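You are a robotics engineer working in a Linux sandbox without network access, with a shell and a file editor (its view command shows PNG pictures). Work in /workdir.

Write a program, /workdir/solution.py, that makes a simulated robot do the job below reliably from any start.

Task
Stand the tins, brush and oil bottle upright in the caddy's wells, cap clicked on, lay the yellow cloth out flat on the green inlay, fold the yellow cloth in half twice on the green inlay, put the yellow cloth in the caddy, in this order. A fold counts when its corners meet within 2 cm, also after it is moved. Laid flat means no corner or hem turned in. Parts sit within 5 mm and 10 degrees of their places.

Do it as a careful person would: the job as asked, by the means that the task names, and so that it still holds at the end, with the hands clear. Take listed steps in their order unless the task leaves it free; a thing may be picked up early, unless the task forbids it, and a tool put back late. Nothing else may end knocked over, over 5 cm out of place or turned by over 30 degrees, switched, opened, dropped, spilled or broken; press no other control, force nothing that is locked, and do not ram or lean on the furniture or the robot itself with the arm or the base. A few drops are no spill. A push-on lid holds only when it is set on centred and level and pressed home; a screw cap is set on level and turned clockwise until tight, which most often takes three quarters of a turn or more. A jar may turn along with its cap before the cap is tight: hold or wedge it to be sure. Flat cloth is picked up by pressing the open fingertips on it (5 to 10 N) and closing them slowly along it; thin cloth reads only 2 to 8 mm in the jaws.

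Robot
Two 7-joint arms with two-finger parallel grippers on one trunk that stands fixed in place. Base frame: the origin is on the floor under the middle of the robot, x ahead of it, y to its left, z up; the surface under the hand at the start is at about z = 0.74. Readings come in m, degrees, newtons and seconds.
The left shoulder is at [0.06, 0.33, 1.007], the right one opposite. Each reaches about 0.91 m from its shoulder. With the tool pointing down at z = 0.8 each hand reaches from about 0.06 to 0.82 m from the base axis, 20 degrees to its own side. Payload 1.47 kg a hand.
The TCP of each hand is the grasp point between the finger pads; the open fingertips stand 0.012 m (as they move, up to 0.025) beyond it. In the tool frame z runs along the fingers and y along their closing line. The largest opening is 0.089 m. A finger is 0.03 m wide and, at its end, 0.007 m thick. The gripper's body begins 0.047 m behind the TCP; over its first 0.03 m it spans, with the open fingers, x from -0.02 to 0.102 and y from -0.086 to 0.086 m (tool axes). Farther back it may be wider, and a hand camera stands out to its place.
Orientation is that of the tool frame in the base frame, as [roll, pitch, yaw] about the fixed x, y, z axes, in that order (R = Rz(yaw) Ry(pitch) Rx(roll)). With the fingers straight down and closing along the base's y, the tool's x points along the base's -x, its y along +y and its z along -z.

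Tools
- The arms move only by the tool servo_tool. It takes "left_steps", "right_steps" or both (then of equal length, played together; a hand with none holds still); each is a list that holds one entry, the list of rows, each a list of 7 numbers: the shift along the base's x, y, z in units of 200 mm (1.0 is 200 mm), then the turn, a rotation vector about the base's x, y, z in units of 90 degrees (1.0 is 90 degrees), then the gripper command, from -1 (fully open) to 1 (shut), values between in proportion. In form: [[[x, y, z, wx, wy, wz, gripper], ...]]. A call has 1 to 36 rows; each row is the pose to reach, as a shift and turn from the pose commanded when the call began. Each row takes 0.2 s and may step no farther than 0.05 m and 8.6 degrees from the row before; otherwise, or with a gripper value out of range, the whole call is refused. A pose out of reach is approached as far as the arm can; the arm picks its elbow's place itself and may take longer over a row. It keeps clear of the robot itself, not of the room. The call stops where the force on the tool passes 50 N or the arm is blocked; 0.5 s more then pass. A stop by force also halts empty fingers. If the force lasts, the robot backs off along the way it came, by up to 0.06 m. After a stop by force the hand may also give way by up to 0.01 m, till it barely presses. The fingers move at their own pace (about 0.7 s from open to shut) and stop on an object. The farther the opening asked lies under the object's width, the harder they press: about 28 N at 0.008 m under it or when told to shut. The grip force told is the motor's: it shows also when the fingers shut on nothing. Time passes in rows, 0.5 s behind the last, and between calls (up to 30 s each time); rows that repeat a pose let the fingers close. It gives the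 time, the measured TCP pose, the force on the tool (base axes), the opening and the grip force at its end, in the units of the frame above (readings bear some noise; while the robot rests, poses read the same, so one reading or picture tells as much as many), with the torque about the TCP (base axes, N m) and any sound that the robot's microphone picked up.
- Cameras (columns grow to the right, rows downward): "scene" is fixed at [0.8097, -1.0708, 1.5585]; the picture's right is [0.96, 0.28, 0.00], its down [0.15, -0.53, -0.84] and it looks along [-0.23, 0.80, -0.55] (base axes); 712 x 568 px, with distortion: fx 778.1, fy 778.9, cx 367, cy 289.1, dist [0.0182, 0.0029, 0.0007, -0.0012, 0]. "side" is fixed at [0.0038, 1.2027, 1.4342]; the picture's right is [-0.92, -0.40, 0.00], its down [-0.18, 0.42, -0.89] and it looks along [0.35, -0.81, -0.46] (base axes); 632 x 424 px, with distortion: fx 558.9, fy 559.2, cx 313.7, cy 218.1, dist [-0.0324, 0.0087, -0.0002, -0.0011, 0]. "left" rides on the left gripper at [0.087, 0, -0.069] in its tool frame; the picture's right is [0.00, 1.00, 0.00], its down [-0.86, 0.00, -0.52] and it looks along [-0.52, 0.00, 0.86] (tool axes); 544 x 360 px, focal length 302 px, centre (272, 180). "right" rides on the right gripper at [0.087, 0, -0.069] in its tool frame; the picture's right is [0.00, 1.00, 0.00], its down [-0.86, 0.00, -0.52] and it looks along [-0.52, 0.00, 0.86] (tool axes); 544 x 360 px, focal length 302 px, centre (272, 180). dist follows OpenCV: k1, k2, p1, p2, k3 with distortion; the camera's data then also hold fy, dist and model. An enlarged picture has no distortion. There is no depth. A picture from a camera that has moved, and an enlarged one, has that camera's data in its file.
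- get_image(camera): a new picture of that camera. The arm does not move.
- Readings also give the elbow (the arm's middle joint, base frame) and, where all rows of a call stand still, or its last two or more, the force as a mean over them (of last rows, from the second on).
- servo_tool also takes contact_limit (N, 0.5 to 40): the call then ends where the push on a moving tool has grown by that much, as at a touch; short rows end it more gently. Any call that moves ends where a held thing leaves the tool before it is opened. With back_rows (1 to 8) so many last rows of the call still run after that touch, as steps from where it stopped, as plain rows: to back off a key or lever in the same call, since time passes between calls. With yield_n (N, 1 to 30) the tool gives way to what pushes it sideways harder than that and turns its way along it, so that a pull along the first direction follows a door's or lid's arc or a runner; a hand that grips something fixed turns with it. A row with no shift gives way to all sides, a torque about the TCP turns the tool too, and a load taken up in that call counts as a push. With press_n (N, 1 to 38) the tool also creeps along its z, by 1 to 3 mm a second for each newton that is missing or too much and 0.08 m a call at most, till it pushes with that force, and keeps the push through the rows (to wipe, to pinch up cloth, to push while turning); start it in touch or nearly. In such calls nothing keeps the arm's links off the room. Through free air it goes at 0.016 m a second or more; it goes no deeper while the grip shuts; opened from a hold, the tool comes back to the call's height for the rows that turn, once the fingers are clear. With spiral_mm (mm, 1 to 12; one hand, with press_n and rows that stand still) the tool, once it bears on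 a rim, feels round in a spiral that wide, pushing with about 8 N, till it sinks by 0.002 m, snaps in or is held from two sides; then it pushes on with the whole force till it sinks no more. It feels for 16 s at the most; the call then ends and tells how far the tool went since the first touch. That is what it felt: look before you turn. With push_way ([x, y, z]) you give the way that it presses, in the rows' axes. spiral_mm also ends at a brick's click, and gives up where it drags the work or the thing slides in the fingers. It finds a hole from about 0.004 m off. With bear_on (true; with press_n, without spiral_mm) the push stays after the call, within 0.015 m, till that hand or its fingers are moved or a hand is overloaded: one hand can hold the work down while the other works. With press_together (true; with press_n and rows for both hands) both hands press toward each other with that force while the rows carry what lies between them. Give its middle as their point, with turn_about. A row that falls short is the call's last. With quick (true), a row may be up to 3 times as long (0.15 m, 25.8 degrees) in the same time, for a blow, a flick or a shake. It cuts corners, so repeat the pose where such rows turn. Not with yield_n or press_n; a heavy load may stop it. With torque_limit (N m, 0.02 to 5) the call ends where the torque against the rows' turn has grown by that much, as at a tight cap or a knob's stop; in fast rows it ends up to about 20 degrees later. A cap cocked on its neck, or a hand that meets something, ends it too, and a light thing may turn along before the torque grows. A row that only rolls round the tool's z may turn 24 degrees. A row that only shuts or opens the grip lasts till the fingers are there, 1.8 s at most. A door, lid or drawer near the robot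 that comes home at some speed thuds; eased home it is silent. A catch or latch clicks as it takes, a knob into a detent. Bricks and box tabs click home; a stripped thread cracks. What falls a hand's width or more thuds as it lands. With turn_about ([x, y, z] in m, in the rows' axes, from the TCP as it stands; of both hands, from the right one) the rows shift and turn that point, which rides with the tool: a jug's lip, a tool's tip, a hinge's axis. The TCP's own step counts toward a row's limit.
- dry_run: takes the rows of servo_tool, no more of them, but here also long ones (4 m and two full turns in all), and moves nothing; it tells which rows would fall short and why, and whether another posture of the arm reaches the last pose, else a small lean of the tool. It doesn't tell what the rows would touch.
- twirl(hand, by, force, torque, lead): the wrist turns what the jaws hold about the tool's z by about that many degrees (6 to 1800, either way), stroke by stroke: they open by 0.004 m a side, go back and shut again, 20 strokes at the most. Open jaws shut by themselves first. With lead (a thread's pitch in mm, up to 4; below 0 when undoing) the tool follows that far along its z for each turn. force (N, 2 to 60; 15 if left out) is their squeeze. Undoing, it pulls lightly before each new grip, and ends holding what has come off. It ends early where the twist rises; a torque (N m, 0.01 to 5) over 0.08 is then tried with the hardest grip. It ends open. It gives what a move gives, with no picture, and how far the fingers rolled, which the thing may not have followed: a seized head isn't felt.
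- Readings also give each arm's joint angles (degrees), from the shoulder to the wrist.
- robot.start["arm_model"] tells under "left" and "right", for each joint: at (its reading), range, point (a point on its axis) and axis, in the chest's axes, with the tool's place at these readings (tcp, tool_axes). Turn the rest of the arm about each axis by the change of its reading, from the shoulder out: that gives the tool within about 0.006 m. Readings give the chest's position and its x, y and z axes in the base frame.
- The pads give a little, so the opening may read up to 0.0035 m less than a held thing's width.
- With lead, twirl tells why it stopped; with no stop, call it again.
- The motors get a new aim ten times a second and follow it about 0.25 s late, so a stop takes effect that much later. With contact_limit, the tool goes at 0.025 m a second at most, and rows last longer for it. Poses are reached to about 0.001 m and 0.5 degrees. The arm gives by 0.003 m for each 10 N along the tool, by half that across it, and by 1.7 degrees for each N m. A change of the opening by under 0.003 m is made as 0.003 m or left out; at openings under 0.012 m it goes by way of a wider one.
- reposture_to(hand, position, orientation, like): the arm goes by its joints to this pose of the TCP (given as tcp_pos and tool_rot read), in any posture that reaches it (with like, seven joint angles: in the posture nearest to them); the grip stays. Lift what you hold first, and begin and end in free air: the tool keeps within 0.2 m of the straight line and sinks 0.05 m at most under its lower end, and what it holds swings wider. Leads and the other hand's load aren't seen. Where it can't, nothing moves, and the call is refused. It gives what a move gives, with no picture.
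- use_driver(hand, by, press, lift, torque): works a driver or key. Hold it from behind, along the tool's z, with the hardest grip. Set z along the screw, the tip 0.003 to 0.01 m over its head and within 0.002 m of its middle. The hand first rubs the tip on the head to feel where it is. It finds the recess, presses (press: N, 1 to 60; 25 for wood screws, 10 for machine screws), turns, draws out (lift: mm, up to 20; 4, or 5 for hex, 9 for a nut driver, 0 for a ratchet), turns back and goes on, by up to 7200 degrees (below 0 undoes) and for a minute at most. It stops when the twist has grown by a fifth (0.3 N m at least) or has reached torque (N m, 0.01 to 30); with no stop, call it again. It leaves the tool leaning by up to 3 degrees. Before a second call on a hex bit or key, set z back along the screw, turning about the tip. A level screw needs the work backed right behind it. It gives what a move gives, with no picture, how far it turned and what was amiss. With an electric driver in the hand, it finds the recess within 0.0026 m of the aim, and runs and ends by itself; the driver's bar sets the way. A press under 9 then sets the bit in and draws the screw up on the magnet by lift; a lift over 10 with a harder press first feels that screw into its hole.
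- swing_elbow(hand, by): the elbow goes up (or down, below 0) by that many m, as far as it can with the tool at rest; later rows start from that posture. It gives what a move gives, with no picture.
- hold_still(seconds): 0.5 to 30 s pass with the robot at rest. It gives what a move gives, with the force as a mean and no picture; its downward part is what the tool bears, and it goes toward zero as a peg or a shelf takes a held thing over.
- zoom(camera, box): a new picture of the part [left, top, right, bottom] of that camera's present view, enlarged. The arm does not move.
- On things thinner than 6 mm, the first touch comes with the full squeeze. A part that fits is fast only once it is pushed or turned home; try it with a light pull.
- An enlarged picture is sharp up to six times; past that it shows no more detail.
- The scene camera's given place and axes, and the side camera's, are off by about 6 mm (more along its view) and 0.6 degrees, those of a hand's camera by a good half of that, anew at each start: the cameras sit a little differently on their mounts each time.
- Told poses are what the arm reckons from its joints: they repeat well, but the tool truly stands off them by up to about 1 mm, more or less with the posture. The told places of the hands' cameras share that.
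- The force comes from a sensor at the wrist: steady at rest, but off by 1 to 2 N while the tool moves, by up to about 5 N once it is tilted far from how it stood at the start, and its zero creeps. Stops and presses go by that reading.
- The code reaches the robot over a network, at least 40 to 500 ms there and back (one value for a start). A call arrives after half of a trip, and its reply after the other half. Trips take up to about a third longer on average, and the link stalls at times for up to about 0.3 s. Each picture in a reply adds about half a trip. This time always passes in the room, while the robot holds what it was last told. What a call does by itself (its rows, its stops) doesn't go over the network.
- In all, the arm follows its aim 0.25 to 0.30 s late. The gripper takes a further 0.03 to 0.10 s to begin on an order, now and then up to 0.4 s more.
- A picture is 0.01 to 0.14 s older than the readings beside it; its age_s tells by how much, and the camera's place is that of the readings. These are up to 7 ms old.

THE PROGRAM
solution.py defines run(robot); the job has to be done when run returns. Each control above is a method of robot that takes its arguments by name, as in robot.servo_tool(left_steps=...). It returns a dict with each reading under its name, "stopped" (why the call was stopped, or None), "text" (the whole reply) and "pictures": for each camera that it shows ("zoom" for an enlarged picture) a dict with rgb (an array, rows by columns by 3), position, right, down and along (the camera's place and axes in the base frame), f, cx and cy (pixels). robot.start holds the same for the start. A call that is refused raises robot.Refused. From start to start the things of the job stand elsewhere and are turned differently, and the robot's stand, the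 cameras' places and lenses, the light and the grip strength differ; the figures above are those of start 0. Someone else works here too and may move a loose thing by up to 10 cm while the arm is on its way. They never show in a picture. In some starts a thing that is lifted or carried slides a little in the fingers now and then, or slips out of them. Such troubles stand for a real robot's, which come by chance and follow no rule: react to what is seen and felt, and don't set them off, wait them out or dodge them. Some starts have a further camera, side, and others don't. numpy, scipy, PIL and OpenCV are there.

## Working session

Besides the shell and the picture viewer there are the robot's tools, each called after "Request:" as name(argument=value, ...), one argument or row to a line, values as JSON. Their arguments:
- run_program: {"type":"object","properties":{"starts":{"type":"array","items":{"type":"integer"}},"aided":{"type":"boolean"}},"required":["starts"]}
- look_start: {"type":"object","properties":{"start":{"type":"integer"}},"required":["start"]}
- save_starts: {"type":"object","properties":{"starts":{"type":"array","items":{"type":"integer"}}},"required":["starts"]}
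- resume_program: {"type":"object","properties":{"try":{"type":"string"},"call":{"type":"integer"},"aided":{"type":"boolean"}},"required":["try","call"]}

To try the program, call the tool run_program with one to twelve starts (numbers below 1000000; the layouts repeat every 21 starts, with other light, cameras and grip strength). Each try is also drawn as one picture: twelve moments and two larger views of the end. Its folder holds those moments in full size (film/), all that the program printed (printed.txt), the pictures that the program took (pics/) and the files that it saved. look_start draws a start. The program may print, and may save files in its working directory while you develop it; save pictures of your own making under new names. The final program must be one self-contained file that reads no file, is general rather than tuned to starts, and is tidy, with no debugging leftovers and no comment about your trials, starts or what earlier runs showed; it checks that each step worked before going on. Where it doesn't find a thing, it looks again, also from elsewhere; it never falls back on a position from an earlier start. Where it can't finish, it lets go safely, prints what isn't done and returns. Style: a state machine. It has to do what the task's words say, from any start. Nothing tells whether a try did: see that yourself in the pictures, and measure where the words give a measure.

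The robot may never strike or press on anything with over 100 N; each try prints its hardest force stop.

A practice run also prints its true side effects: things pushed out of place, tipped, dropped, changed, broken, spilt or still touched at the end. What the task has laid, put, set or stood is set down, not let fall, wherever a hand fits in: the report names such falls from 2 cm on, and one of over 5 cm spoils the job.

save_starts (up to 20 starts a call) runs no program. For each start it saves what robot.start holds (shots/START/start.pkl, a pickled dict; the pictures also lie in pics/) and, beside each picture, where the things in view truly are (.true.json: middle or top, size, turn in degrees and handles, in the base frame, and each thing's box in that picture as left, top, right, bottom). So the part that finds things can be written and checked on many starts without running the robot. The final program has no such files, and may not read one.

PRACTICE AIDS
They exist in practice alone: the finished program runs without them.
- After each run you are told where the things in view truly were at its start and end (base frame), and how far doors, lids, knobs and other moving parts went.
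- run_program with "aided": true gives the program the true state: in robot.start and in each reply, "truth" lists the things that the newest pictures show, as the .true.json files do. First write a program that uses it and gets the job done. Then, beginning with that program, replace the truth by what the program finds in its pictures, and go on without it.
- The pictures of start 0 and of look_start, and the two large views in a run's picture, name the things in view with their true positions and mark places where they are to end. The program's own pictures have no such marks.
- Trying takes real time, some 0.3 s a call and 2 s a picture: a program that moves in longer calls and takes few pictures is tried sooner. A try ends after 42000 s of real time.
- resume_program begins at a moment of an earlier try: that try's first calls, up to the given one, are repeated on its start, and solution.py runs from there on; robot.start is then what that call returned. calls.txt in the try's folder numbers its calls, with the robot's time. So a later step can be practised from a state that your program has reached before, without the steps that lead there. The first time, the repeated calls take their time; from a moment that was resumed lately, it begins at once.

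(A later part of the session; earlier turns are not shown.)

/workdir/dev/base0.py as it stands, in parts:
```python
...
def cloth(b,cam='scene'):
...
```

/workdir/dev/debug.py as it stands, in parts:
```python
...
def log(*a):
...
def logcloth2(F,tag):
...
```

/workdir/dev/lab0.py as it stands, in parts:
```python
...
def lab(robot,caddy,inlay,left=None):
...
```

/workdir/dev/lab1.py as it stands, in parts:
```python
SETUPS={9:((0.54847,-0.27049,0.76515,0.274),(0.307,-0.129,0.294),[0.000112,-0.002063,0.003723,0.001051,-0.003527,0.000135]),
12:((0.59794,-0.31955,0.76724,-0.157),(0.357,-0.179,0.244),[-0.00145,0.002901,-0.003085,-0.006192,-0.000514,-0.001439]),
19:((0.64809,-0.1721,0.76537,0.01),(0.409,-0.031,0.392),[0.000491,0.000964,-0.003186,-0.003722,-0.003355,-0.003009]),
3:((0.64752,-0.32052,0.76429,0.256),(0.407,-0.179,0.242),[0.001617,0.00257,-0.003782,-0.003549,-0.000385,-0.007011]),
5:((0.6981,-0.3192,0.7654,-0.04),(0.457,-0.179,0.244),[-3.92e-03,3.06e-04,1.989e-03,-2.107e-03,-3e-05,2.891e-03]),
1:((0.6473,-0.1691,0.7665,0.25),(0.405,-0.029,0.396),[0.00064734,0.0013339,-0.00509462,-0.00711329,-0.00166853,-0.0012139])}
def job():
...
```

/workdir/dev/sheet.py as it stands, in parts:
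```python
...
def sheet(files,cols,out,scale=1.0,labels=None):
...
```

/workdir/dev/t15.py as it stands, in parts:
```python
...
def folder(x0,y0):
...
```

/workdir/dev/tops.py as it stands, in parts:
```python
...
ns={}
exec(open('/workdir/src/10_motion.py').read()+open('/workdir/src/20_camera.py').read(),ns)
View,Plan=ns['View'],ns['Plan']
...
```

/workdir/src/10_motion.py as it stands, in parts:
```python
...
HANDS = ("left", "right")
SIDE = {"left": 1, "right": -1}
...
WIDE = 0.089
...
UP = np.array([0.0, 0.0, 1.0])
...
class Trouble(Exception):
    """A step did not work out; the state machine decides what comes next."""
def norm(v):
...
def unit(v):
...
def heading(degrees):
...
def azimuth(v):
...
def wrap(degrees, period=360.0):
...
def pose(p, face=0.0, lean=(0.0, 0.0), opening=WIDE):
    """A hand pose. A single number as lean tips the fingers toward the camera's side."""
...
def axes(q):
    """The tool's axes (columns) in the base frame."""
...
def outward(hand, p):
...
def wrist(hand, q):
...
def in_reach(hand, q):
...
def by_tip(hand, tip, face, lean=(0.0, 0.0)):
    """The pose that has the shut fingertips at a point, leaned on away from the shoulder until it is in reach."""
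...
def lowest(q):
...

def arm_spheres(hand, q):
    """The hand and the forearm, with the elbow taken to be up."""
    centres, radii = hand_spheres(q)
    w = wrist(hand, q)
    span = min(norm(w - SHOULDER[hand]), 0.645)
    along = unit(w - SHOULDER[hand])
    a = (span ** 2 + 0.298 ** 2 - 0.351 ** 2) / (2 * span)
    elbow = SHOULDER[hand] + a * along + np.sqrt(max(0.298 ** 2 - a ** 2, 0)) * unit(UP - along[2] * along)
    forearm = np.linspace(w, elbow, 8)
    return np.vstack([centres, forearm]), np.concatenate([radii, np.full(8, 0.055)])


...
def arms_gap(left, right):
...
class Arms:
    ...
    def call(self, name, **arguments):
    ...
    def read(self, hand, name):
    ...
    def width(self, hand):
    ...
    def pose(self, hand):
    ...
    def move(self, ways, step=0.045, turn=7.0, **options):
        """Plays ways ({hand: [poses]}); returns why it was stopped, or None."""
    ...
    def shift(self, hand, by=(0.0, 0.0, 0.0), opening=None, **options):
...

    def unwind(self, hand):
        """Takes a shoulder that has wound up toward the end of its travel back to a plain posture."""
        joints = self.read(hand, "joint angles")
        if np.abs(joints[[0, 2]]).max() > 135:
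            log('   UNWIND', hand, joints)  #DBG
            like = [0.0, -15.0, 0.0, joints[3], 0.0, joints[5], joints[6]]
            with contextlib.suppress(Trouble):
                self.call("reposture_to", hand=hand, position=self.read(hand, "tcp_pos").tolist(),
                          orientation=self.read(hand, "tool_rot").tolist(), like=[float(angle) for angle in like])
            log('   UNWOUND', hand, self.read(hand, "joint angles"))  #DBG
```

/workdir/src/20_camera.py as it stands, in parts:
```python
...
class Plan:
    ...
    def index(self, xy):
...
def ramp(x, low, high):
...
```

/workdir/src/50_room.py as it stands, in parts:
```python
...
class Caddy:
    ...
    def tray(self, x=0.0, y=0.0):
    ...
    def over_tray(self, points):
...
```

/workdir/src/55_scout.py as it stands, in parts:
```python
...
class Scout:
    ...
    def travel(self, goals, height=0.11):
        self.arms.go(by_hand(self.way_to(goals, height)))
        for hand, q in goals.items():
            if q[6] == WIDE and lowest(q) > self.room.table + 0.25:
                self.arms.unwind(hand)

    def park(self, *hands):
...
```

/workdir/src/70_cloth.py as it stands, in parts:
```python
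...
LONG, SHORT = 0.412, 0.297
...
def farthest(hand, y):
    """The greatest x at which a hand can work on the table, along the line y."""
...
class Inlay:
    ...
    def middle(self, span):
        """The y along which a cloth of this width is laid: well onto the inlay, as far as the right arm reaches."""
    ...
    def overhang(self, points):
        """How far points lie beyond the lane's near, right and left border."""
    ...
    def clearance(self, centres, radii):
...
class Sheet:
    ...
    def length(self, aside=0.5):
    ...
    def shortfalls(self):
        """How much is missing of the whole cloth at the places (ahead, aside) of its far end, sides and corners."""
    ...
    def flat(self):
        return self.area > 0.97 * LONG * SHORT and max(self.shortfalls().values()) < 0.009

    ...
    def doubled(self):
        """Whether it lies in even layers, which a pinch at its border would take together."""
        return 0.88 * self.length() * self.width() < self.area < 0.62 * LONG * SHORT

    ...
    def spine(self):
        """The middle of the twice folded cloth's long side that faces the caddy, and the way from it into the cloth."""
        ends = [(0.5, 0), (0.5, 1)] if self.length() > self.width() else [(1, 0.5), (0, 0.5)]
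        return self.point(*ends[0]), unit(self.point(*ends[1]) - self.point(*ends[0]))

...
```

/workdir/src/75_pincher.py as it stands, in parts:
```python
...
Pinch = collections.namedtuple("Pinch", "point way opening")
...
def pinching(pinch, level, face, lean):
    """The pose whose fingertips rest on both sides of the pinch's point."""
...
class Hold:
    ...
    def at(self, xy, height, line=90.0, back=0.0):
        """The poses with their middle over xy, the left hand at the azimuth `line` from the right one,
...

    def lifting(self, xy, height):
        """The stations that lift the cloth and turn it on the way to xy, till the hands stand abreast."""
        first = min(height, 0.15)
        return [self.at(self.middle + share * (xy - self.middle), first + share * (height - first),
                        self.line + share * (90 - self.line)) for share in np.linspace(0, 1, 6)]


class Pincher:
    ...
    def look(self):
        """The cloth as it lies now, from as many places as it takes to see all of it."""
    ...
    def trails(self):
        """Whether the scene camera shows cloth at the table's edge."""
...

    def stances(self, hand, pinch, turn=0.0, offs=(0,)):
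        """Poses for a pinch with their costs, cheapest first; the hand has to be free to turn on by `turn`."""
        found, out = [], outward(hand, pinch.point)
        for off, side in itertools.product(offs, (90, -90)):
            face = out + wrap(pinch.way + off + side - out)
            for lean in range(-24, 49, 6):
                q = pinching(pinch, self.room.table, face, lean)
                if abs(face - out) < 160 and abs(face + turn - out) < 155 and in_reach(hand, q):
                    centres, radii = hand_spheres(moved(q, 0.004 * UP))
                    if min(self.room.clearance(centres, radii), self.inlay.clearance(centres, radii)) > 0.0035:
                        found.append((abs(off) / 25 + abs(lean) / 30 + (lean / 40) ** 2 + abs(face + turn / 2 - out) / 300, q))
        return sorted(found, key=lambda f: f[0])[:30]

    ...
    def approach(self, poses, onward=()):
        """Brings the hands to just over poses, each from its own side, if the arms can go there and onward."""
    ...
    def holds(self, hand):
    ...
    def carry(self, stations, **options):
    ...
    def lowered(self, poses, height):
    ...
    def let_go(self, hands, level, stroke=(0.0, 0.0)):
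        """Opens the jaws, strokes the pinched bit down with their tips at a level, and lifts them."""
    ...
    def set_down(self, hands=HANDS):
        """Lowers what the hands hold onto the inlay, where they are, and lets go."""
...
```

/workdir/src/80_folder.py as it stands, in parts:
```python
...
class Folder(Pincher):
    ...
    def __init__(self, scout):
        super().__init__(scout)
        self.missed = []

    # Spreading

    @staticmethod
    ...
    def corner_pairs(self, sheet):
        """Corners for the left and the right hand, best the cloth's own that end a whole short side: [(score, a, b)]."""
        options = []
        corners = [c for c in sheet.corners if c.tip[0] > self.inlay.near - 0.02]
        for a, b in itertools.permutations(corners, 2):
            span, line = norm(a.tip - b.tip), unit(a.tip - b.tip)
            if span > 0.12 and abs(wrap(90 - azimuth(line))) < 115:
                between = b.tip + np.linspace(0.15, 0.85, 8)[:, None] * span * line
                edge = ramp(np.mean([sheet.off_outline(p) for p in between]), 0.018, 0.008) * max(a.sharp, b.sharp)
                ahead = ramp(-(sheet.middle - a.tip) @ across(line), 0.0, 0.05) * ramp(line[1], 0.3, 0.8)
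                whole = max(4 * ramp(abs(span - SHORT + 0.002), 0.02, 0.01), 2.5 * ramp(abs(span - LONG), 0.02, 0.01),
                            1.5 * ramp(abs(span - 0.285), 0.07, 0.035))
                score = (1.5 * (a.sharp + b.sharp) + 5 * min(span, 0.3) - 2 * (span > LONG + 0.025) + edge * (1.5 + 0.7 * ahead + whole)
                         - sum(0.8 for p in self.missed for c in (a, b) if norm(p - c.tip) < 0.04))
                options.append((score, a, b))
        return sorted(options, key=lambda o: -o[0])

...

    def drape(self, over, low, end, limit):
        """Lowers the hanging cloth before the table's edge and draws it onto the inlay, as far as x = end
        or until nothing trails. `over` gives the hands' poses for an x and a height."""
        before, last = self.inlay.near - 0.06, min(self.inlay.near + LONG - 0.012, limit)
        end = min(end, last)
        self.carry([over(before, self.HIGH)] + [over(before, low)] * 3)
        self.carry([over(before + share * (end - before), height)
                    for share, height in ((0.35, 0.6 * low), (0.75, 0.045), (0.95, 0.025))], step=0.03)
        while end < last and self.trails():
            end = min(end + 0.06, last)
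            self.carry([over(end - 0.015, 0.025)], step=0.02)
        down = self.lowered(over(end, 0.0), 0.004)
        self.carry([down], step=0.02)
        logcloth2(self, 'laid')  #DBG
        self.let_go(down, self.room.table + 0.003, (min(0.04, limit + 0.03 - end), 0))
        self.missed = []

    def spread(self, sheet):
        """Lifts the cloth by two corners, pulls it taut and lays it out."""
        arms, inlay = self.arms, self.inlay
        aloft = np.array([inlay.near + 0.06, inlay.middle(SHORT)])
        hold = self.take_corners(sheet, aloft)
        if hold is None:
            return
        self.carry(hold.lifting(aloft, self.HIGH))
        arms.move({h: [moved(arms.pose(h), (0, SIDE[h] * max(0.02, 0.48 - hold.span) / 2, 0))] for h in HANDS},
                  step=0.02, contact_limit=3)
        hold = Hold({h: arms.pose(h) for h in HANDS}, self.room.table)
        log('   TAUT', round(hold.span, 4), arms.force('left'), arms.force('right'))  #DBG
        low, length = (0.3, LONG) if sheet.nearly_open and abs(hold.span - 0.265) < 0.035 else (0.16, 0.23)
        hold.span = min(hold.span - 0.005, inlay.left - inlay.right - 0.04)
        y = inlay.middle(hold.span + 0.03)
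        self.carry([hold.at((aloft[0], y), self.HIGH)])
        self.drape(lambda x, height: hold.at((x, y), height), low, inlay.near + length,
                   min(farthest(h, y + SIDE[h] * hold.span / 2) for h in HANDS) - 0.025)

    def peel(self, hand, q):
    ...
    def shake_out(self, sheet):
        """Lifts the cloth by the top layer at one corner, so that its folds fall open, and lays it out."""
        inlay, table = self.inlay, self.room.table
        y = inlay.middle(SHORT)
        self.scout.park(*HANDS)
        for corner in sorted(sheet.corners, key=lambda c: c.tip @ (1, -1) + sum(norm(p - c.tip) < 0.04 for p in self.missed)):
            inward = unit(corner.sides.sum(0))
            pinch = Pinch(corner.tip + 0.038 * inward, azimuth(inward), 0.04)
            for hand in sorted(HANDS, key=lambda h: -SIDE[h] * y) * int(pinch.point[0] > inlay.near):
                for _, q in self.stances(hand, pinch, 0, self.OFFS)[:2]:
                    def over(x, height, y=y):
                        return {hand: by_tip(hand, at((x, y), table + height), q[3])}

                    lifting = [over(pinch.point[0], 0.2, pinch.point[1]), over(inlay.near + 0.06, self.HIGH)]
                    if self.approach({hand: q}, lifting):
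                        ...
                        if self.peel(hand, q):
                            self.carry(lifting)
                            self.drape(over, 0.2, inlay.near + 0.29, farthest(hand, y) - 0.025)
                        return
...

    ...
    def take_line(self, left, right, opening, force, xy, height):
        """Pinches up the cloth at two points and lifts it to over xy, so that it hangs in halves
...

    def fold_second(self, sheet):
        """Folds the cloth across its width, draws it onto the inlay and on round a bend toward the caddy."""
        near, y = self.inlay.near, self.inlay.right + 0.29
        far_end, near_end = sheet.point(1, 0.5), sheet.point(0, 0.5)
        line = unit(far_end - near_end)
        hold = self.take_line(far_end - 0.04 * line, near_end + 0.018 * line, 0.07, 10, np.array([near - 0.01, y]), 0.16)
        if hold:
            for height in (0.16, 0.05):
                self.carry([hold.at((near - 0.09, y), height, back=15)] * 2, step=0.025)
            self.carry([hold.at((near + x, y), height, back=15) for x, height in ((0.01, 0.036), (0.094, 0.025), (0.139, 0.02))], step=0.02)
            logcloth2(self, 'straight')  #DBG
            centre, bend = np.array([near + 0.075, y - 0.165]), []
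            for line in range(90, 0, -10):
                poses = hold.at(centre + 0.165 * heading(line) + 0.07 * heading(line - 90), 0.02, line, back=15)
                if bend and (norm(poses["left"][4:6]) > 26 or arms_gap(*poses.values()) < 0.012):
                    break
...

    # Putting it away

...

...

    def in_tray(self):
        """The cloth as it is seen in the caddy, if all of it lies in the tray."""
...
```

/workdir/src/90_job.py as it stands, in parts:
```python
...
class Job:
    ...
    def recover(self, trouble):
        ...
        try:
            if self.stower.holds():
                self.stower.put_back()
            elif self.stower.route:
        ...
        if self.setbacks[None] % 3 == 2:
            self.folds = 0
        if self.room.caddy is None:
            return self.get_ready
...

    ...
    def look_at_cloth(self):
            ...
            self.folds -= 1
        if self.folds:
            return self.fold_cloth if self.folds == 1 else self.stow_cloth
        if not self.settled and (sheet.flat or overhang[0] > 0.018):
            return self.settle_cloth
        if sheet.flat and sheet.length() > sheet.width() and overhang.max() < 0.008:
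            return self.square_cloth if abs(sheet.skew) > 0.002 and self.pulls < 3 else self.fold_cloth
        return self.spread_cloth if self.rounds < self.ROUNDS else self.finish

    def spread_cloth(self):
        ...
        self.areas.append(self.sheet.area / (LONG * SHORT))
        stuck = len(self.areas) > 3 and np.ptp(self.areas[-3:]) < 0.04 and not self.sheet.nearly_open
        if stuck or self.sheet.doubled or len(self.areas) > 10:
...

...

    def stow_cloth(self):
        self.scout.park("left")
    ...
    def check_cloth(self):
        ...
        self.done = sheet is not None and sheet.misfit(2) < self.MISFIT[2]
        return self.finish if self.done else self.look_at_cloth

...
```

```bash
cd /workdir && for s in 5 10 0; do echo start $s; grep -E "SHEET" runs/048_start$s/log.txt | sed -n '4,19p' | sed 's/ pairs.*//; s/ open / /; s/, /,/g; s/   SHEET //' | grep -E "area (0.9|1.0)" | cut -c1-230; done
```

```text
start 5
k10 area 0.986 L [292,290] W [416,415] short [5,6,-4,-4,-3,-3,5,16,-1,4] over [-38,7,-4] | 0.96 c [[338,7,21],[59,-7,5],[60,395,4],[324,406,4]]
k12 area 0.970 L [287,288] W [416,411] short [10,9,-3,-3,-1,-1,5,16,2,0] over [-31,9,-6] | 0.95 c [[327,10,17],[54,-11,5],[54,397,3],[322,410,2]]
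k13 area 0.942 L [411,405] W [291,276] short [2,7,10,10,17,17,20,3,5,0] over [-12,-32,-81] | 0.93 c [[416,333,23],[438,70,2],[38,56,2],[18,321,4]]
k14 area 0.990 L [410,417] W [296,292] short [1,-4,2,2,4,4,4,3,15,10] over [-49,-36,-84] | 0.98 c [[51,334,0],[59,46,9],[447,62,12],[449,325,13]]
k15 area 0.936 L [380,393] W [298,291] short [30,20,1,1,4,4,15,4,2,-1] over [-38,-14,-81] | 0.93 c [[426,339,3],[421,50,15],[71,36,5],[41,305,0]]
k16 area 0.929 L [385,383] W [297,292] short [27,28,1,1,3,3,2,3,2,-1] over [-56,-42,-59] | 0.93 c [[70,361,0],[57,66,7],[428,66,10],[438,327,3]]
k17 area 0.988 L [411,411] W [296,292] short [1,1,2,2,4,4,14,5,4,6] over [-44,-39,-76] | 0.98 c [[438,344,14],[458,54,6],[65,61,6],[47,330,0]]
start 10
k4 area 0.987 L [293,291] W [410,414] short [4,5,1,1,-1,-1,3,0,-1,0] over [-21,4,-3] | 0.98 c [[314,419,6],[20,403,0],[29,-6,1],[319,9,11]]
k5 area 0.993 L [296,291] W [410,415] short [2,6,1,1,-2,-2,3,0,-2,0] over [-25,3,2] | 0.98 c [[317,423,6],[24,405,0],[36,-5,1],[326,11,11]]
k6 area 0.977 L [412,404] W [298,287] short [1,7,2,2,7,7,3,2,8,4] over [-42,-28,-90] | 0.98 c [[453,330,11],[444,41,14],[44,27,2],[43,322,0]]
k7 area 0.989 L [413,410] W [298,289] short [-1,2,1,1,6,6,2,2,9,-1] over [-44,-23,-90] | 0.98 c [[460,330,1],[450,44,13],[52,22,2],[45,317,0]]
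k8 area 0.981 L [402,413] W [298,290] short [8,0,1,1,5,5,3,2,2,8] over [-38,-32,-75] | 0.97 c [[36,326,4],[64,33,0],[465,62,13],[440,343,14]]
k9 area 0.999 L [407,416] W [297,294] short [4,-3,1,1,2,2,4,0,3,11] over [-37,-32,-69] | 0.99 c [[36,327,4],[64,33,0],[469,61,10],[439,341,10]]
k10 area 0.985 L [402,409] W [297,296] short [10,4,1,1,1,1,2,4,0,0] over [-26,-11,-75] | 0.98 c [[436,344,7],[446,57,13],[53,12,0],[26,302,0]]
k11 area 0.999 L [407,416] W [297,296] short [4,-3,0,0,1,1,4,4,1,3] over [-24,2,-81] | 0.99 c [[431,341,6],[456,51,9],[57,-2,0],[24,288,0]]
k12 area 0.999 L [410,414] W [295,295] short [1,-2,2,2,2,2,3,4,0,-2] over [-27,0,-76] | 0.99 c [[436,345,6],[464,56,10],[60,0,0],[26,288,0]]
k13 area 1.006 L [413,414] W [295,296] short [-1,-2,1,1,1,1,2,3,1,-2] over [-25,1,-76] | 1.0 c [[436,345,6],[468,54,11],[63,-1,0],[25,289,0]]
start 0
k3 area 0.938 L [391,413] W [289,283] short [18,2,10,10,13,13,3,6,8,4] over [-36,18,-98] | 0.93 c [[35,260,0],[101,-14,17],[488,71,10],[439,324,13]]
k4 area 1.002 L [413,413] W [296,296] short [-1,-1,1,1,1,1,0,3,1,3] over [-22,-33,-71] | 0.99 c [[421,348,17],[449,63,6],[35,37,6],[21,327,0]]
k5 area 0.998 L [412,414] W [295,294] short [-1,-2,2,2,3,3,0,2,1,2] over [-26,-34,-72] | 0.99 c [[425,348,17],[451,62,4],[37,38,6],[25,329,0]]
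k6 area 1.005 L [413,415] W [295,296] short [-1,-3,2,2,1,1,-1,1,1,3] over [-24,-34,-72] | 1.0 c [[425,348,17],[453,60,4],[39,38,6],[23,329,0]]
k10 area 0.977 L [296,282] W [416,411] short [3,13,-3,-3,0,0,7,5,8,6] over [-75,-6,7] | 0.97 c [[90,424,12],[371,415,2],[355,12,16],[77,16,0]]
k11 area 0.960 L [282,287] W [417,409] short [15,10,-3,-3,1,1,7,7,6,4] over [-56,2,-8] | 0.95 c [[65,407,13],[348,405,5],[330,4,7],[62,-1,0]]
k12 area 0.974 L [292,290] W [413,405] short [5,7,1,1,5,5,12,6,1,0] over [-23,19,-15] | 0.97 c [[316,406,0],[27,396,0],[47,-18,1],[328,14,5]]
k13 area 0.982 L [293,290] W [418,410] short [4,7,-4,-4,0,0,7,2,7,-1] over [-26,1,1] | 0.97 c [[26,414,8],[314,421,13],[318,10,13],[45,5,9]]
k14 area 0.990 L [295,292] W [416,409] short [2,4,-3,-3,1,1,7,2,10,0] over [-28,1,2] | 0.98 c [[29,413,8],[319,422,11],[320,13,13],[49,4,8]]
k15 area 0.984 L [291,291] W [415,411] short [6,6,-2,-2,0,0,5,2,6,0] over [-19,27,-12] | 0.98 c [[313,413,0],[18,390,0],[58,-27,0],[332,8,18]]
k16 area 0.983 L [291,291] W [415,411] short [6,6,-2,-2,0,0,4,0,5,0] over [-25,7,16] | 0.98 c [[317,441,0],[24,406,0],[71,-7,0],[352,41,9]]
k17 area 0.991 L [295,290] W [416,411] short [3,6,-3,-3,0,0,3,3,4,-1] over [-21,-1,-3] | 0.98 c [[23,418,8],[312,417,13],[315,7,14],[29,7,8]]
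k18 area 0.998 L [296,291] W [416,410] short [2,5,-3,-3,0,0,4,3,-1,0] over [-23,-2,-2] | 0.98 c [[26,418,8],[317,419,11],[321,7,10],[30,8,8]]
```

```bash
cd /workdir && python - <<'E'
def sub(p,a,b,n=1):
    s=open(p).read(); assert s.count(a)>=1,(p,a); open(p,'w').write(s.replace(a,b)) 
p='src/10_motion.py'
sub(p,'''def arm_spheres(hand, q):''','''def wrist_spheres(hand, q):
    """The wrist, with the motor that stands out to one side of it or the other."""
    w = wrist(hand, q)
    side = unit(np.cross(axes(q)[:, 2], at(heading(outward(hand, w)), -0.15)))
    return w + np.outer((-0.11, 0.0, 0.11), side), np.array([0.045, 0.055, 0.045])


def arm_spheres(hand, q):''')
sub(p,'''    def unwind(self, hand):
        """Takes a shoulder that has wound up toward the end of its travel back to a plain posture."""
        joints = self.read(hand, "joint angles")
        if np.abs(joints[[0, 2]]).max() > 135:
            log('   UNWIND', hand, joints)  #DBG
            like = [0.0, -15.0, 0.0, joints[3], 0.0, joints[5], joints[6]]
            with contextlib.suppress(Trouble):
                self.call("reposture_to", hand=hand, position=self.read(hand, "tcp_pos").tolist(),
                          orientation=self.read(hand, "tool_rot").tolist(), like=[float(angle) for angle in like])
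            log('   UNWOUND', hand, self.read(hand, "joint angles"))  #DBG
''','''    def reposture(self, hand, by=(0.0, 0.0, 0.0)):
        """Goes to a plain posture with the elbow up, and shifts the hand on the way."""
        joints = self.read(hand, "joint angles")
        log('   UNWIND', hand, joints)  #DBG
        with contextlib.suppress(Trouble):
            self.call("reposture_to", hand=hand, position=(self.read(hand, "tcp_pos") + by).tolist(),
                      orientation=self.read(hand, "tool_rot").tolist(), like=[0.0, -15.0, 0.0, 115.0, 0.0, *joints[5:].tolist()])
        log('   UNWOUND', hand, self.read(hand, "joint angles"))  #DBG

    def is_wound_up(self, hand):
        return np.abs(self.read(hand, "joint angles")[[0, 2]]).max() > 135

    def unlock(self, hand):
        """Bends an elbow that has been stretched past straight, which no straight move can do."""
        if self.read(hand, "joint angles")[3] < 25:
            self.shift(hand, 0.06 * UP, step=0.01)
            self.reposture(hand, at(-0.07 * heading(outward(hand, self.pose(hand))), 0.05))
''')
sub('src/55_scout.py','''            if q[6] == WIDE and lowest(q) > self.room.table + 0.25:
                self.arms.unwind(hand)''','''            if q[6] == WIDE and lowest(q) > self.room.table + 0.25 and self.arms.is_wound_up(hand):
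                self.arms.reposture(hand)''')
p='src/70_cloth.py'
sub(p,'''        return self.area > 0.97 * LONG * SHORT and max(self.shortfalls().values()) < 0.009''','''        return self.area > 0.97 * LONG * SHORT and max(self.shortfalls().values()) < 0.0105''')
sub(p,'''        """Whether it lies in even layers, which a pinch at its border would take together."""
        return 0.88 * self.length() * self.width() < self.area < 0.62 * LONG * SHORT''','''        """Whether it lies folded in even layers, which a pinch at its border would take together."""
        size = sorted((self.length(), self.width()))
        halves = np.array([(LONG / 2, SHORT), (SHORT / 2, LONG), (SHORT / 2, LONG / 2)])
        return self.area > 0.88 * np.prod(size) and np.abs(halves - size).max(1).min() < 0.025''')
sub(p,'''        """The middle of the twice folded cloth's long side that faces the caddy, and the way from it into the cloth."""''','''        """The middle of the twice folded cloth's long side that lies ahead or to the right, and the way from it inward."""''')
p='src/75_pincher.py'
sub(p,'''    def lifting(self, xy, height):''','''    def straighten(self, xy, height):
        """Takes as much lean out of the hands as they can do without, side by side over xy."""
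        leaning = self.poses
        for share in np.linspace(0, 1, 5):
            self.poses = {h: pose(q, q[3], share * q[4:6], q[6]) for h, q in leaning.items()}
            if arms_gap(*self.at(xy, height).values()) > 0.03:
                break

    def lifting(self, xy, height):''')
sub(p,'''    def stances(self, hand, pinch, turn=0.0, offs=(0,)):
        """Poses for a pinch with their costs, cheapest first; the hand has to be free to turn on by `turn`."""
        found, out = [], outward(hand, pinch.point)
''','''    def wrists_clear(self, poses):
        return all(norm(q[4:6]) < 50 and self.room.clearance(*wrist_spheres(h, q)) > 0.01 for h, q in poses.items())

    def stances(self, hand, pinch, turn=0.0, offs=(0,)):
        """Poses for a pinch with their costs, cheapest first; the hand has to be free to turn on by `turn`."""
        found, out, caddy = [], outward(hand, pinch.point), self.room.caddy
        level = caddy.tray()[2] if caddy.over_tray(at(pinch.point, 0)) else self.room.table
''')
sub(p,"q = pinching(pinch, self.room.table, face, lean)","q = pinching(pinch, level, face, lean)")
sub(p,"abs(face + turn - out) < 155 and in_reach(hand, q):","abs(face + turn - out) < 155 and in_reach(hand, q) and self.wrists_clear({hand: q}):")
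p='src/80_folder.py'
sub(p,"        self.missed = []\n\n    # Spreading","        self.missed = []\n        self.crosswise = self.turned_over = False\n\n    # Spreading")
sub(p,'''                whole = max(4 * ramp(abs(span - SHORT + 0.002), 0.02, 0.01), 2.5 * ramp(abs(span - LONG), 0.02, 0.01),
                            1.5 * ramp(abs(span - 0.285), 0.07, 0.035))
                score = (1.5 * (a.sharp + b.sharp) + 5 * min(span, 0.3) - 2 * (span > LONG + 0.025) + edge * (1.5 + 0.7 * ahead + whole)
                         - sum(0.8 for p in self.missed for c in (a, b) if norm(p - c.tip) < 0.04))
''','''                whole = max(4 * ramp(abs(span - SHORT + 0.002), 0.02, 0.01), 2.5 * ramp(abs(span - LONG), 0.02, 0.01),
                            1.5 * ramp(abs(span - 0.285), 0.07, 0.035))
                score = (1.5 * (a.sharp + b.sharp) + 5 * min(span, 0.3) + edge * (1.5 + 1.2 * ahead + whole)
                         - 2 * (span > LONG + 0.025) - 4 * (self.crosswise and span > 0.35)
                         - sum(0.8 for p in self.missed for c in (a, b) if norm(p - c.tip) < 0.04))
''')
sub(p,'''    def drape(self, over, low, end, limit):
        """Lowers the hanging cloth before the table's edge and draws it onto the inlay, as far as x = end
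        or until nothing trails. `over` gives the hands' poses for an x and a height."""
        before, last = self.inlay.near - 0.06, min(self.inlay.near + LONG - 0.012, limit)
        end = min(end, last)
''','''    def drape(self, over, low, end):
        """Lowers the hanging cloth before the table's edge and draws it onto the inlay, as far as x = end
        or until nothing trails. `over` gives the hands' poses for an x and a height."""
        near = self.inlay.near
        limit = near + 0.2
        while limit < near + LONG + 0.03 and self.wrists_clear(over(limit + 0.005, 0.003)):
            limit += 0.005
        before, last = near - 0.06, min(near + LONG - 0.012, limit - 0.03)
        end = min(end, last)
        log('   DRAPE', round(end - near, 3), round(limit - near, 3))  #DBG
''')
sub(p,"(min(0.04, limit + 0.03 - end), 0))","(min(0.04, limit - end), 0))")
sub(p,'''        self.carry(hold.lifting(aloft, self.HIGH))
        arms.move(''','''        self.turned_over = (sheet.middle - hold.middle) @ heading(hold.line - 90) > 0.05
        self.carry(hold.lifting(aloft, self.HIGH))
        arms.move(''')
sub(p,'''        hold.span = min(hold.span - 0.005, inlay.left - inlay.right - 0.04)
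        y = inlay.middle(hold.span + 0.03)
        self.carry([hold.at((aloft[0], y), self.HIGH)])
        self.drape(lambda x, height: hold.at((x, y), height), low, inlay.near + length,
                   min(farthest(h, y + SIDE[h] * hold.span / 2) for h in HANDS) - 0.025)
''','''        y = inlay.middle(min(hold.span, LONG - 0.03) + 0.025)
        self.crosswise, hold.span = hold.span > 0.34, min(hold.span - 0.005, 0.33)
        hold.straighten((inlay.near + 0.1, y), 0.1)
        self.carry([hold.at((aloft[0], y), self.HIGH)])
        self.drape(lambda x, height: hold.at((x, y), height), low, inlay.near + length)
''')
sub(p,'''        for corner in sorted(sheet.corners, key=lambda c: c.tip @ (1, -1) + sum(norm(p - c.tip) < 0.04 for p in self.missed)):
''','''        self.crosswise = self.turned_over = False
        for corner in sorted(sheet.corners, key=lambda c: norm(c.tip - (inlay.near, inlay.right))
                             + sum(norm(p - c.tip) < 0.04 for p in self.missed)):
''')
sub(p,"self.drape(over, 0.2, inlay.near + 0.29, farthest(hand, y) - 0.025)","self.drape(over, 0.2, inlay.near + 0.29)")
s=open(p).read(); a=s.index("    def fold_second"); b=s.index("    # Putting it away")
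s=s[:a]+'''    def fold_second(self, sheet):
        """Folds the cloth across its width in the same way. The fold is left round, to be taken by later."""
        near, y = self.inlay.near, self.inlay.right + 0.23
        far_end, near_end = sheet.point(1, 0.51), sheet.point(0, 0.51)
        line = unit(far_end - near_end)
        hold = self.take_line(far_end - 0.04 * line, near_end + 0.018 * line, 0.07, 10, np.array([near - 0.01, y]), 0.16)
        if hold:
            for height in (0.16, 0.05):
                self.carry([hold.at((near - 0.09, y), height, back=15)] * 2, step=0.025)
            way = [hold.at((near + x, y), height, back=15) for x, height in ((0.01, 0.036), (0.094, 0.025), (0.145, 0.02))]
            self.carry(way + [self.lowered(way[-1], 0.008)], step=0.02)
            logcloth2(self, 'laid')  #DBG
            self.let_go(HANDS, self.room.table + 0.01)

'''+s[b:]
a=s.index("    def stow"); b=s.index("    def in_tray")
s=s[:a]+'''    def towing(self, start, way):
        """The way from a point into the tray for a cloth that trails toward `way`: [(tip, turn of the cloth)]."""
        caddy = self.room.caddy
        gate, end, inward = caddy.point(0, 0.15)[:2], caddy.point(0, -0.028)[:2], heading(caddy.yaw - 90)
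        a, b, c, d = start, start - 0.07 * way, gate - 0.65 * norm(gate - start) * inward, gate
        t = np.linspace(0, 1, 21)[1:, None]
        path = np.vstack([(1 - t) ** 3 * a + 3 * t * (1 - t) ** 2 * b + 3 * t ** 2 * (1 - t) * c + t ** 3 * d,
                          np.linspace(gate, end, 13)[1:]])
        found, trail = [], way
        for last, point in zip([start, *path], path):
            trail = unit(last + 0.07 * trail - point)
            height = np.interp((end - point) @ inward, (0, 0.004, 0.028, 0.09, 0.18, 0.25), (0.016, 0.025, 0.06, 0.07, 0.06, 0.025))
            found.append((at(point, self.room.table + height), wrap(azimuth(trail) - azimuth(way))))
        return found

    def stow(self, sheet):
        """Takes the folded cloth by the middle of its last fold and tows it over the caddy's side into the tray."""
        spine, way = sheet.spine
        pinch = Pinch(spine + 0.0125 * way, azimuth(way), 0.045)
        path = self.towing(spine + 0.035 * way, way)
        for _, q in self.stances("right", pinch, path[-1][1])[:6]:
            stations = [{"right": by_tip("right", tip, q[3] + turn, (1 - k / len(path)) * q[4:6])} for k, (tip, turn) in enumerate(path)]
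            if self.approach({"right": q}, stations[2::3] + stations[-1:]):
                if not self.pinch({"right": q}, 10, at(way * pinch.opening / 2, 0), 0.012):
                    return self.set_down(["right"])
                logcloth2(self, 'laid')  #DBG
                self.carry(stations, step=0.02)
                logcloth2(self, 'laid')  #DBG
                return self.let_go(["right"], self.room.caddy.tray()[2] + 0.01)
        raise Trouble("the folded cloth cannot be reached")

'''+s[b:]
open(p,'w').write(s)
p='src/90_job.py'
sub(p,'''        try:
            if self.stower.holds():''','''        try:
            for hand in HANDS:
                self.arms.unlock(hand)
            if self.stower.holds():''')
sub(p,'''        if self.folds:
            return self.fold_cloth if self.folds == 1 else self.stow_cloth
        if not self.settled and (sheet.flat or overhang[0] > 0.018):
            return self.settle_cloth
        if sheet.flat and sheet.length() > sheet.width() and overhang.max() < 0.008:
''','''        if self.folds == 2:
            return self.check_cloth if self.room.caddy.over_tray(at(sheet.middle, 0)) else self.stow_cloth
        if self.folds == 1:
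            return self.fold_cloth
        laid_out = sheet.area > 0.96 * LONG * SHORT and sheet.length() > sheet.width()
        if not self.settled and (laid_out or overhang[0] > 0.018):
            return self.settle_cloth
        if laid_out and sheet.flat and overhang.max() < 0.008 and (self.folder.turned_over or len(self.areas) > 6):
''')
sub(p,"np.ptp(self.areas[-3:]) < 0.04 and not self.sheet.nearly_open","np.ptp(self.areas[-3:]) < 0.04 and self.areas[-1] < 0.92")
sub(p,'''        return self.finish if self.done else self.look_at_cloth''','''        self.folds = 0
        return self.finish if self.done else self.look_at_cloth''')
E
cat > dev/m12.py <<'E'
def run(robot):
    v=job(); log('JOB',v)
    J,A,F=lab(robot,*SETUPS[v['s']]); A.opening={h:0.0 if A.width(h)<0.015 else A.width(h) for h in HANDS}; n=0
    J.scout.eyes.grey['right']=np.array([128.,128,128]) if 0 else J.scout.eyes.grey.get('right')
    if J.scout.eyes.grey['right'] is None: del J.scout.eyes.grey['right']
    for step in v['do']:
        if step=='l': sheet=F.look()
        if step=='2': F.fold_second(sheet)
        if step=='s': F.scout.park('left'); F.stow(sheet)
        if step=='t': log('tray',F.in_tray() is not None)
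        if step=='p': log('doubled',sheet.doubled); F.shake_out(sheet)
        if step=='c': F.spread(sheet); log('turned',F.turned_over,F.crosswise)
E
cat > dev/jobs.txt <<'E'
dict(s=9,do='lstlplcl')
E
echo 0 > dev/variant.txt; dev/mk.sh dev/lab0.py dev/lab1.py dev/m12.py
cat >> dev/mb.py <<'E'
    print('   housing',round(R.clearance(*wrist_spheres('right',q)),3))
E
python dev/mb.py
```

```text
[112.  18.  56.] 59 wrist [ 0.652 -0.169  0.896] forearm clear 0.089 flange 0.048
   housing -0.008
[112.  12.  53.] 54 wrist [ 0.66  -0.169  0.915] forearm clear 0.107 flange 0.06
   housing 0.016
[92. 22. 54.] 58 wrist [ 0.648 -0.158  0.888] forearm clear 0.088 flange 0.044
   housing -0.011
[92. 27. 56.] 62 wrist [ 0.649 -0.157  0.895] forearm clear 0.093 flange 0.054
   housing -0.007
[109.  44.  50.] 67 wrist [ 0.661 -0.229  0.879] forearm clear 0.079 flange 0.055
   housing -0.009
[109.  30.  47.] 56 wrist [ 0.667 -0.237  0.897] forearm clear 0.097 flange 0.06
   housing 0.007
```

Request:
resume_program(
  try="055_start9",
  call=169,
  aided=true,
)

```text
start 9: the program crashed; ended at 429 s after 46 calls; force stops 0; side effects: polishing cloth on the floor; picture: runs/059_start9/film.png
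truly, at the start (base frame, m): polish tin middle [0.358, -0.185, 0.762], turned -168.0 degrees; wax tin middle [0.33, -0.364, 0.762], turned 113.0 degrees; oil bottle middle [0.333, -0.301, 0.782], turned 73.0 degrees; dusting brush middle [0.463, -0.07, 0.748], turned 13.0 degrees; black bottle cap middle [0.326, -0.44, 0.749], turned 136.0 degrees; yellow cloth middle [0.486, 0.041, 0.757], its own corners [[0.405, 0.061, 0.741], [0.372, 0.008, 0.762], [0.581, -0.027, 0.741], [0.606, 0.154, 0.742]], 31% lying open; green inlay top [0.588, 0.227, 0.74], turned -90.0 degrees; caddy top [0.548, -0.238, 0.745], turned -90.0 degrees; caddy middle [0.548, -0.27, 0.753], turned -90.0 degrees
truly, at the end (base frame, m): polish tin middle [0.358, -0.185, 0.762], turned -168.0 degrees; wax tin middle [0.33, -0.364, 0.762], turned 113.0 degrees; oil bottle middle [0.333, -0.301, 0.782], turned 73.0 degrees; dusting brush middle [0.545, -0.433, 0.748], turned -85.0 degrees; black bottle cap middle [0.326, -0.44, 0.749], turned 136.0 degrees; yellow cloth middle [0.273, 0.049, 0.03], its own corners [[0.195, 0.116, 0.047], [0.235, 0.062, 0.001], [0.236, 0.131, 0.007], [0.225, 0.032, 0.014]], 16% lying open; green inlay top [0.588, 0.227, 0.74], turned -90.0 degrees; caddy top [0.548, -0.238, 0.745], turned -90.0 degrees; blue t-shirt middle [0.495, 0.382, 0.762], its own corners (two of the hem, then the upper outer ends) [[0.444, 0.359, 0.743], [0.499, 0.388, 0.742], [0.527, 0.32, 0.741], [0.451, 0.497, 0.741]], the middle of its top edge [0.54, 0.417, 0.742], 22% lying open; caddy middle [0.548, -0.27, 0.753], turned -90.0 degrees
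Traceback (most recent call last):
  File "solution.py", line 2371, in run
    if step=='p': log('doubled',sheet.doubled); F.shake_out(sheet)
                                                ~~~~~~~~~~~^^^^^^^
  File "solution.py", line 1963, in shake_out
    self.drape(over, 0.2, inlay.near + 0.29)
    ~~~~~~~~~~^^^^^^^^^^^^^^^^^^^^^^^^^^^^^^
  File "solution.py", line 1904, in drape
    self.carry([over(before + share * (end - before), height)
    ~~~~~~~~~~^^^^^^^^^^^^^^^^^^^^^^^^^^^^^^^^^^^^^^^^^^^^^^^
  File "solution.py", line 1776, in carry
    self.arms.go(by_hand(stations), **options)
    ~~~~~~~~~~~~^^^^^^^^^^^^^^^^^^^^^^^^^^^^^^
  File "solution.py", line 304, in go
    raise Trouble(f"the {h} hand did not arrive ({stopped or 'out of reach'})")
<run_path>.Trouble: the left hand did not arrive (stopped in row 9 (left hand): the held thing left the tool; the commanded pose is now the measured one)
```

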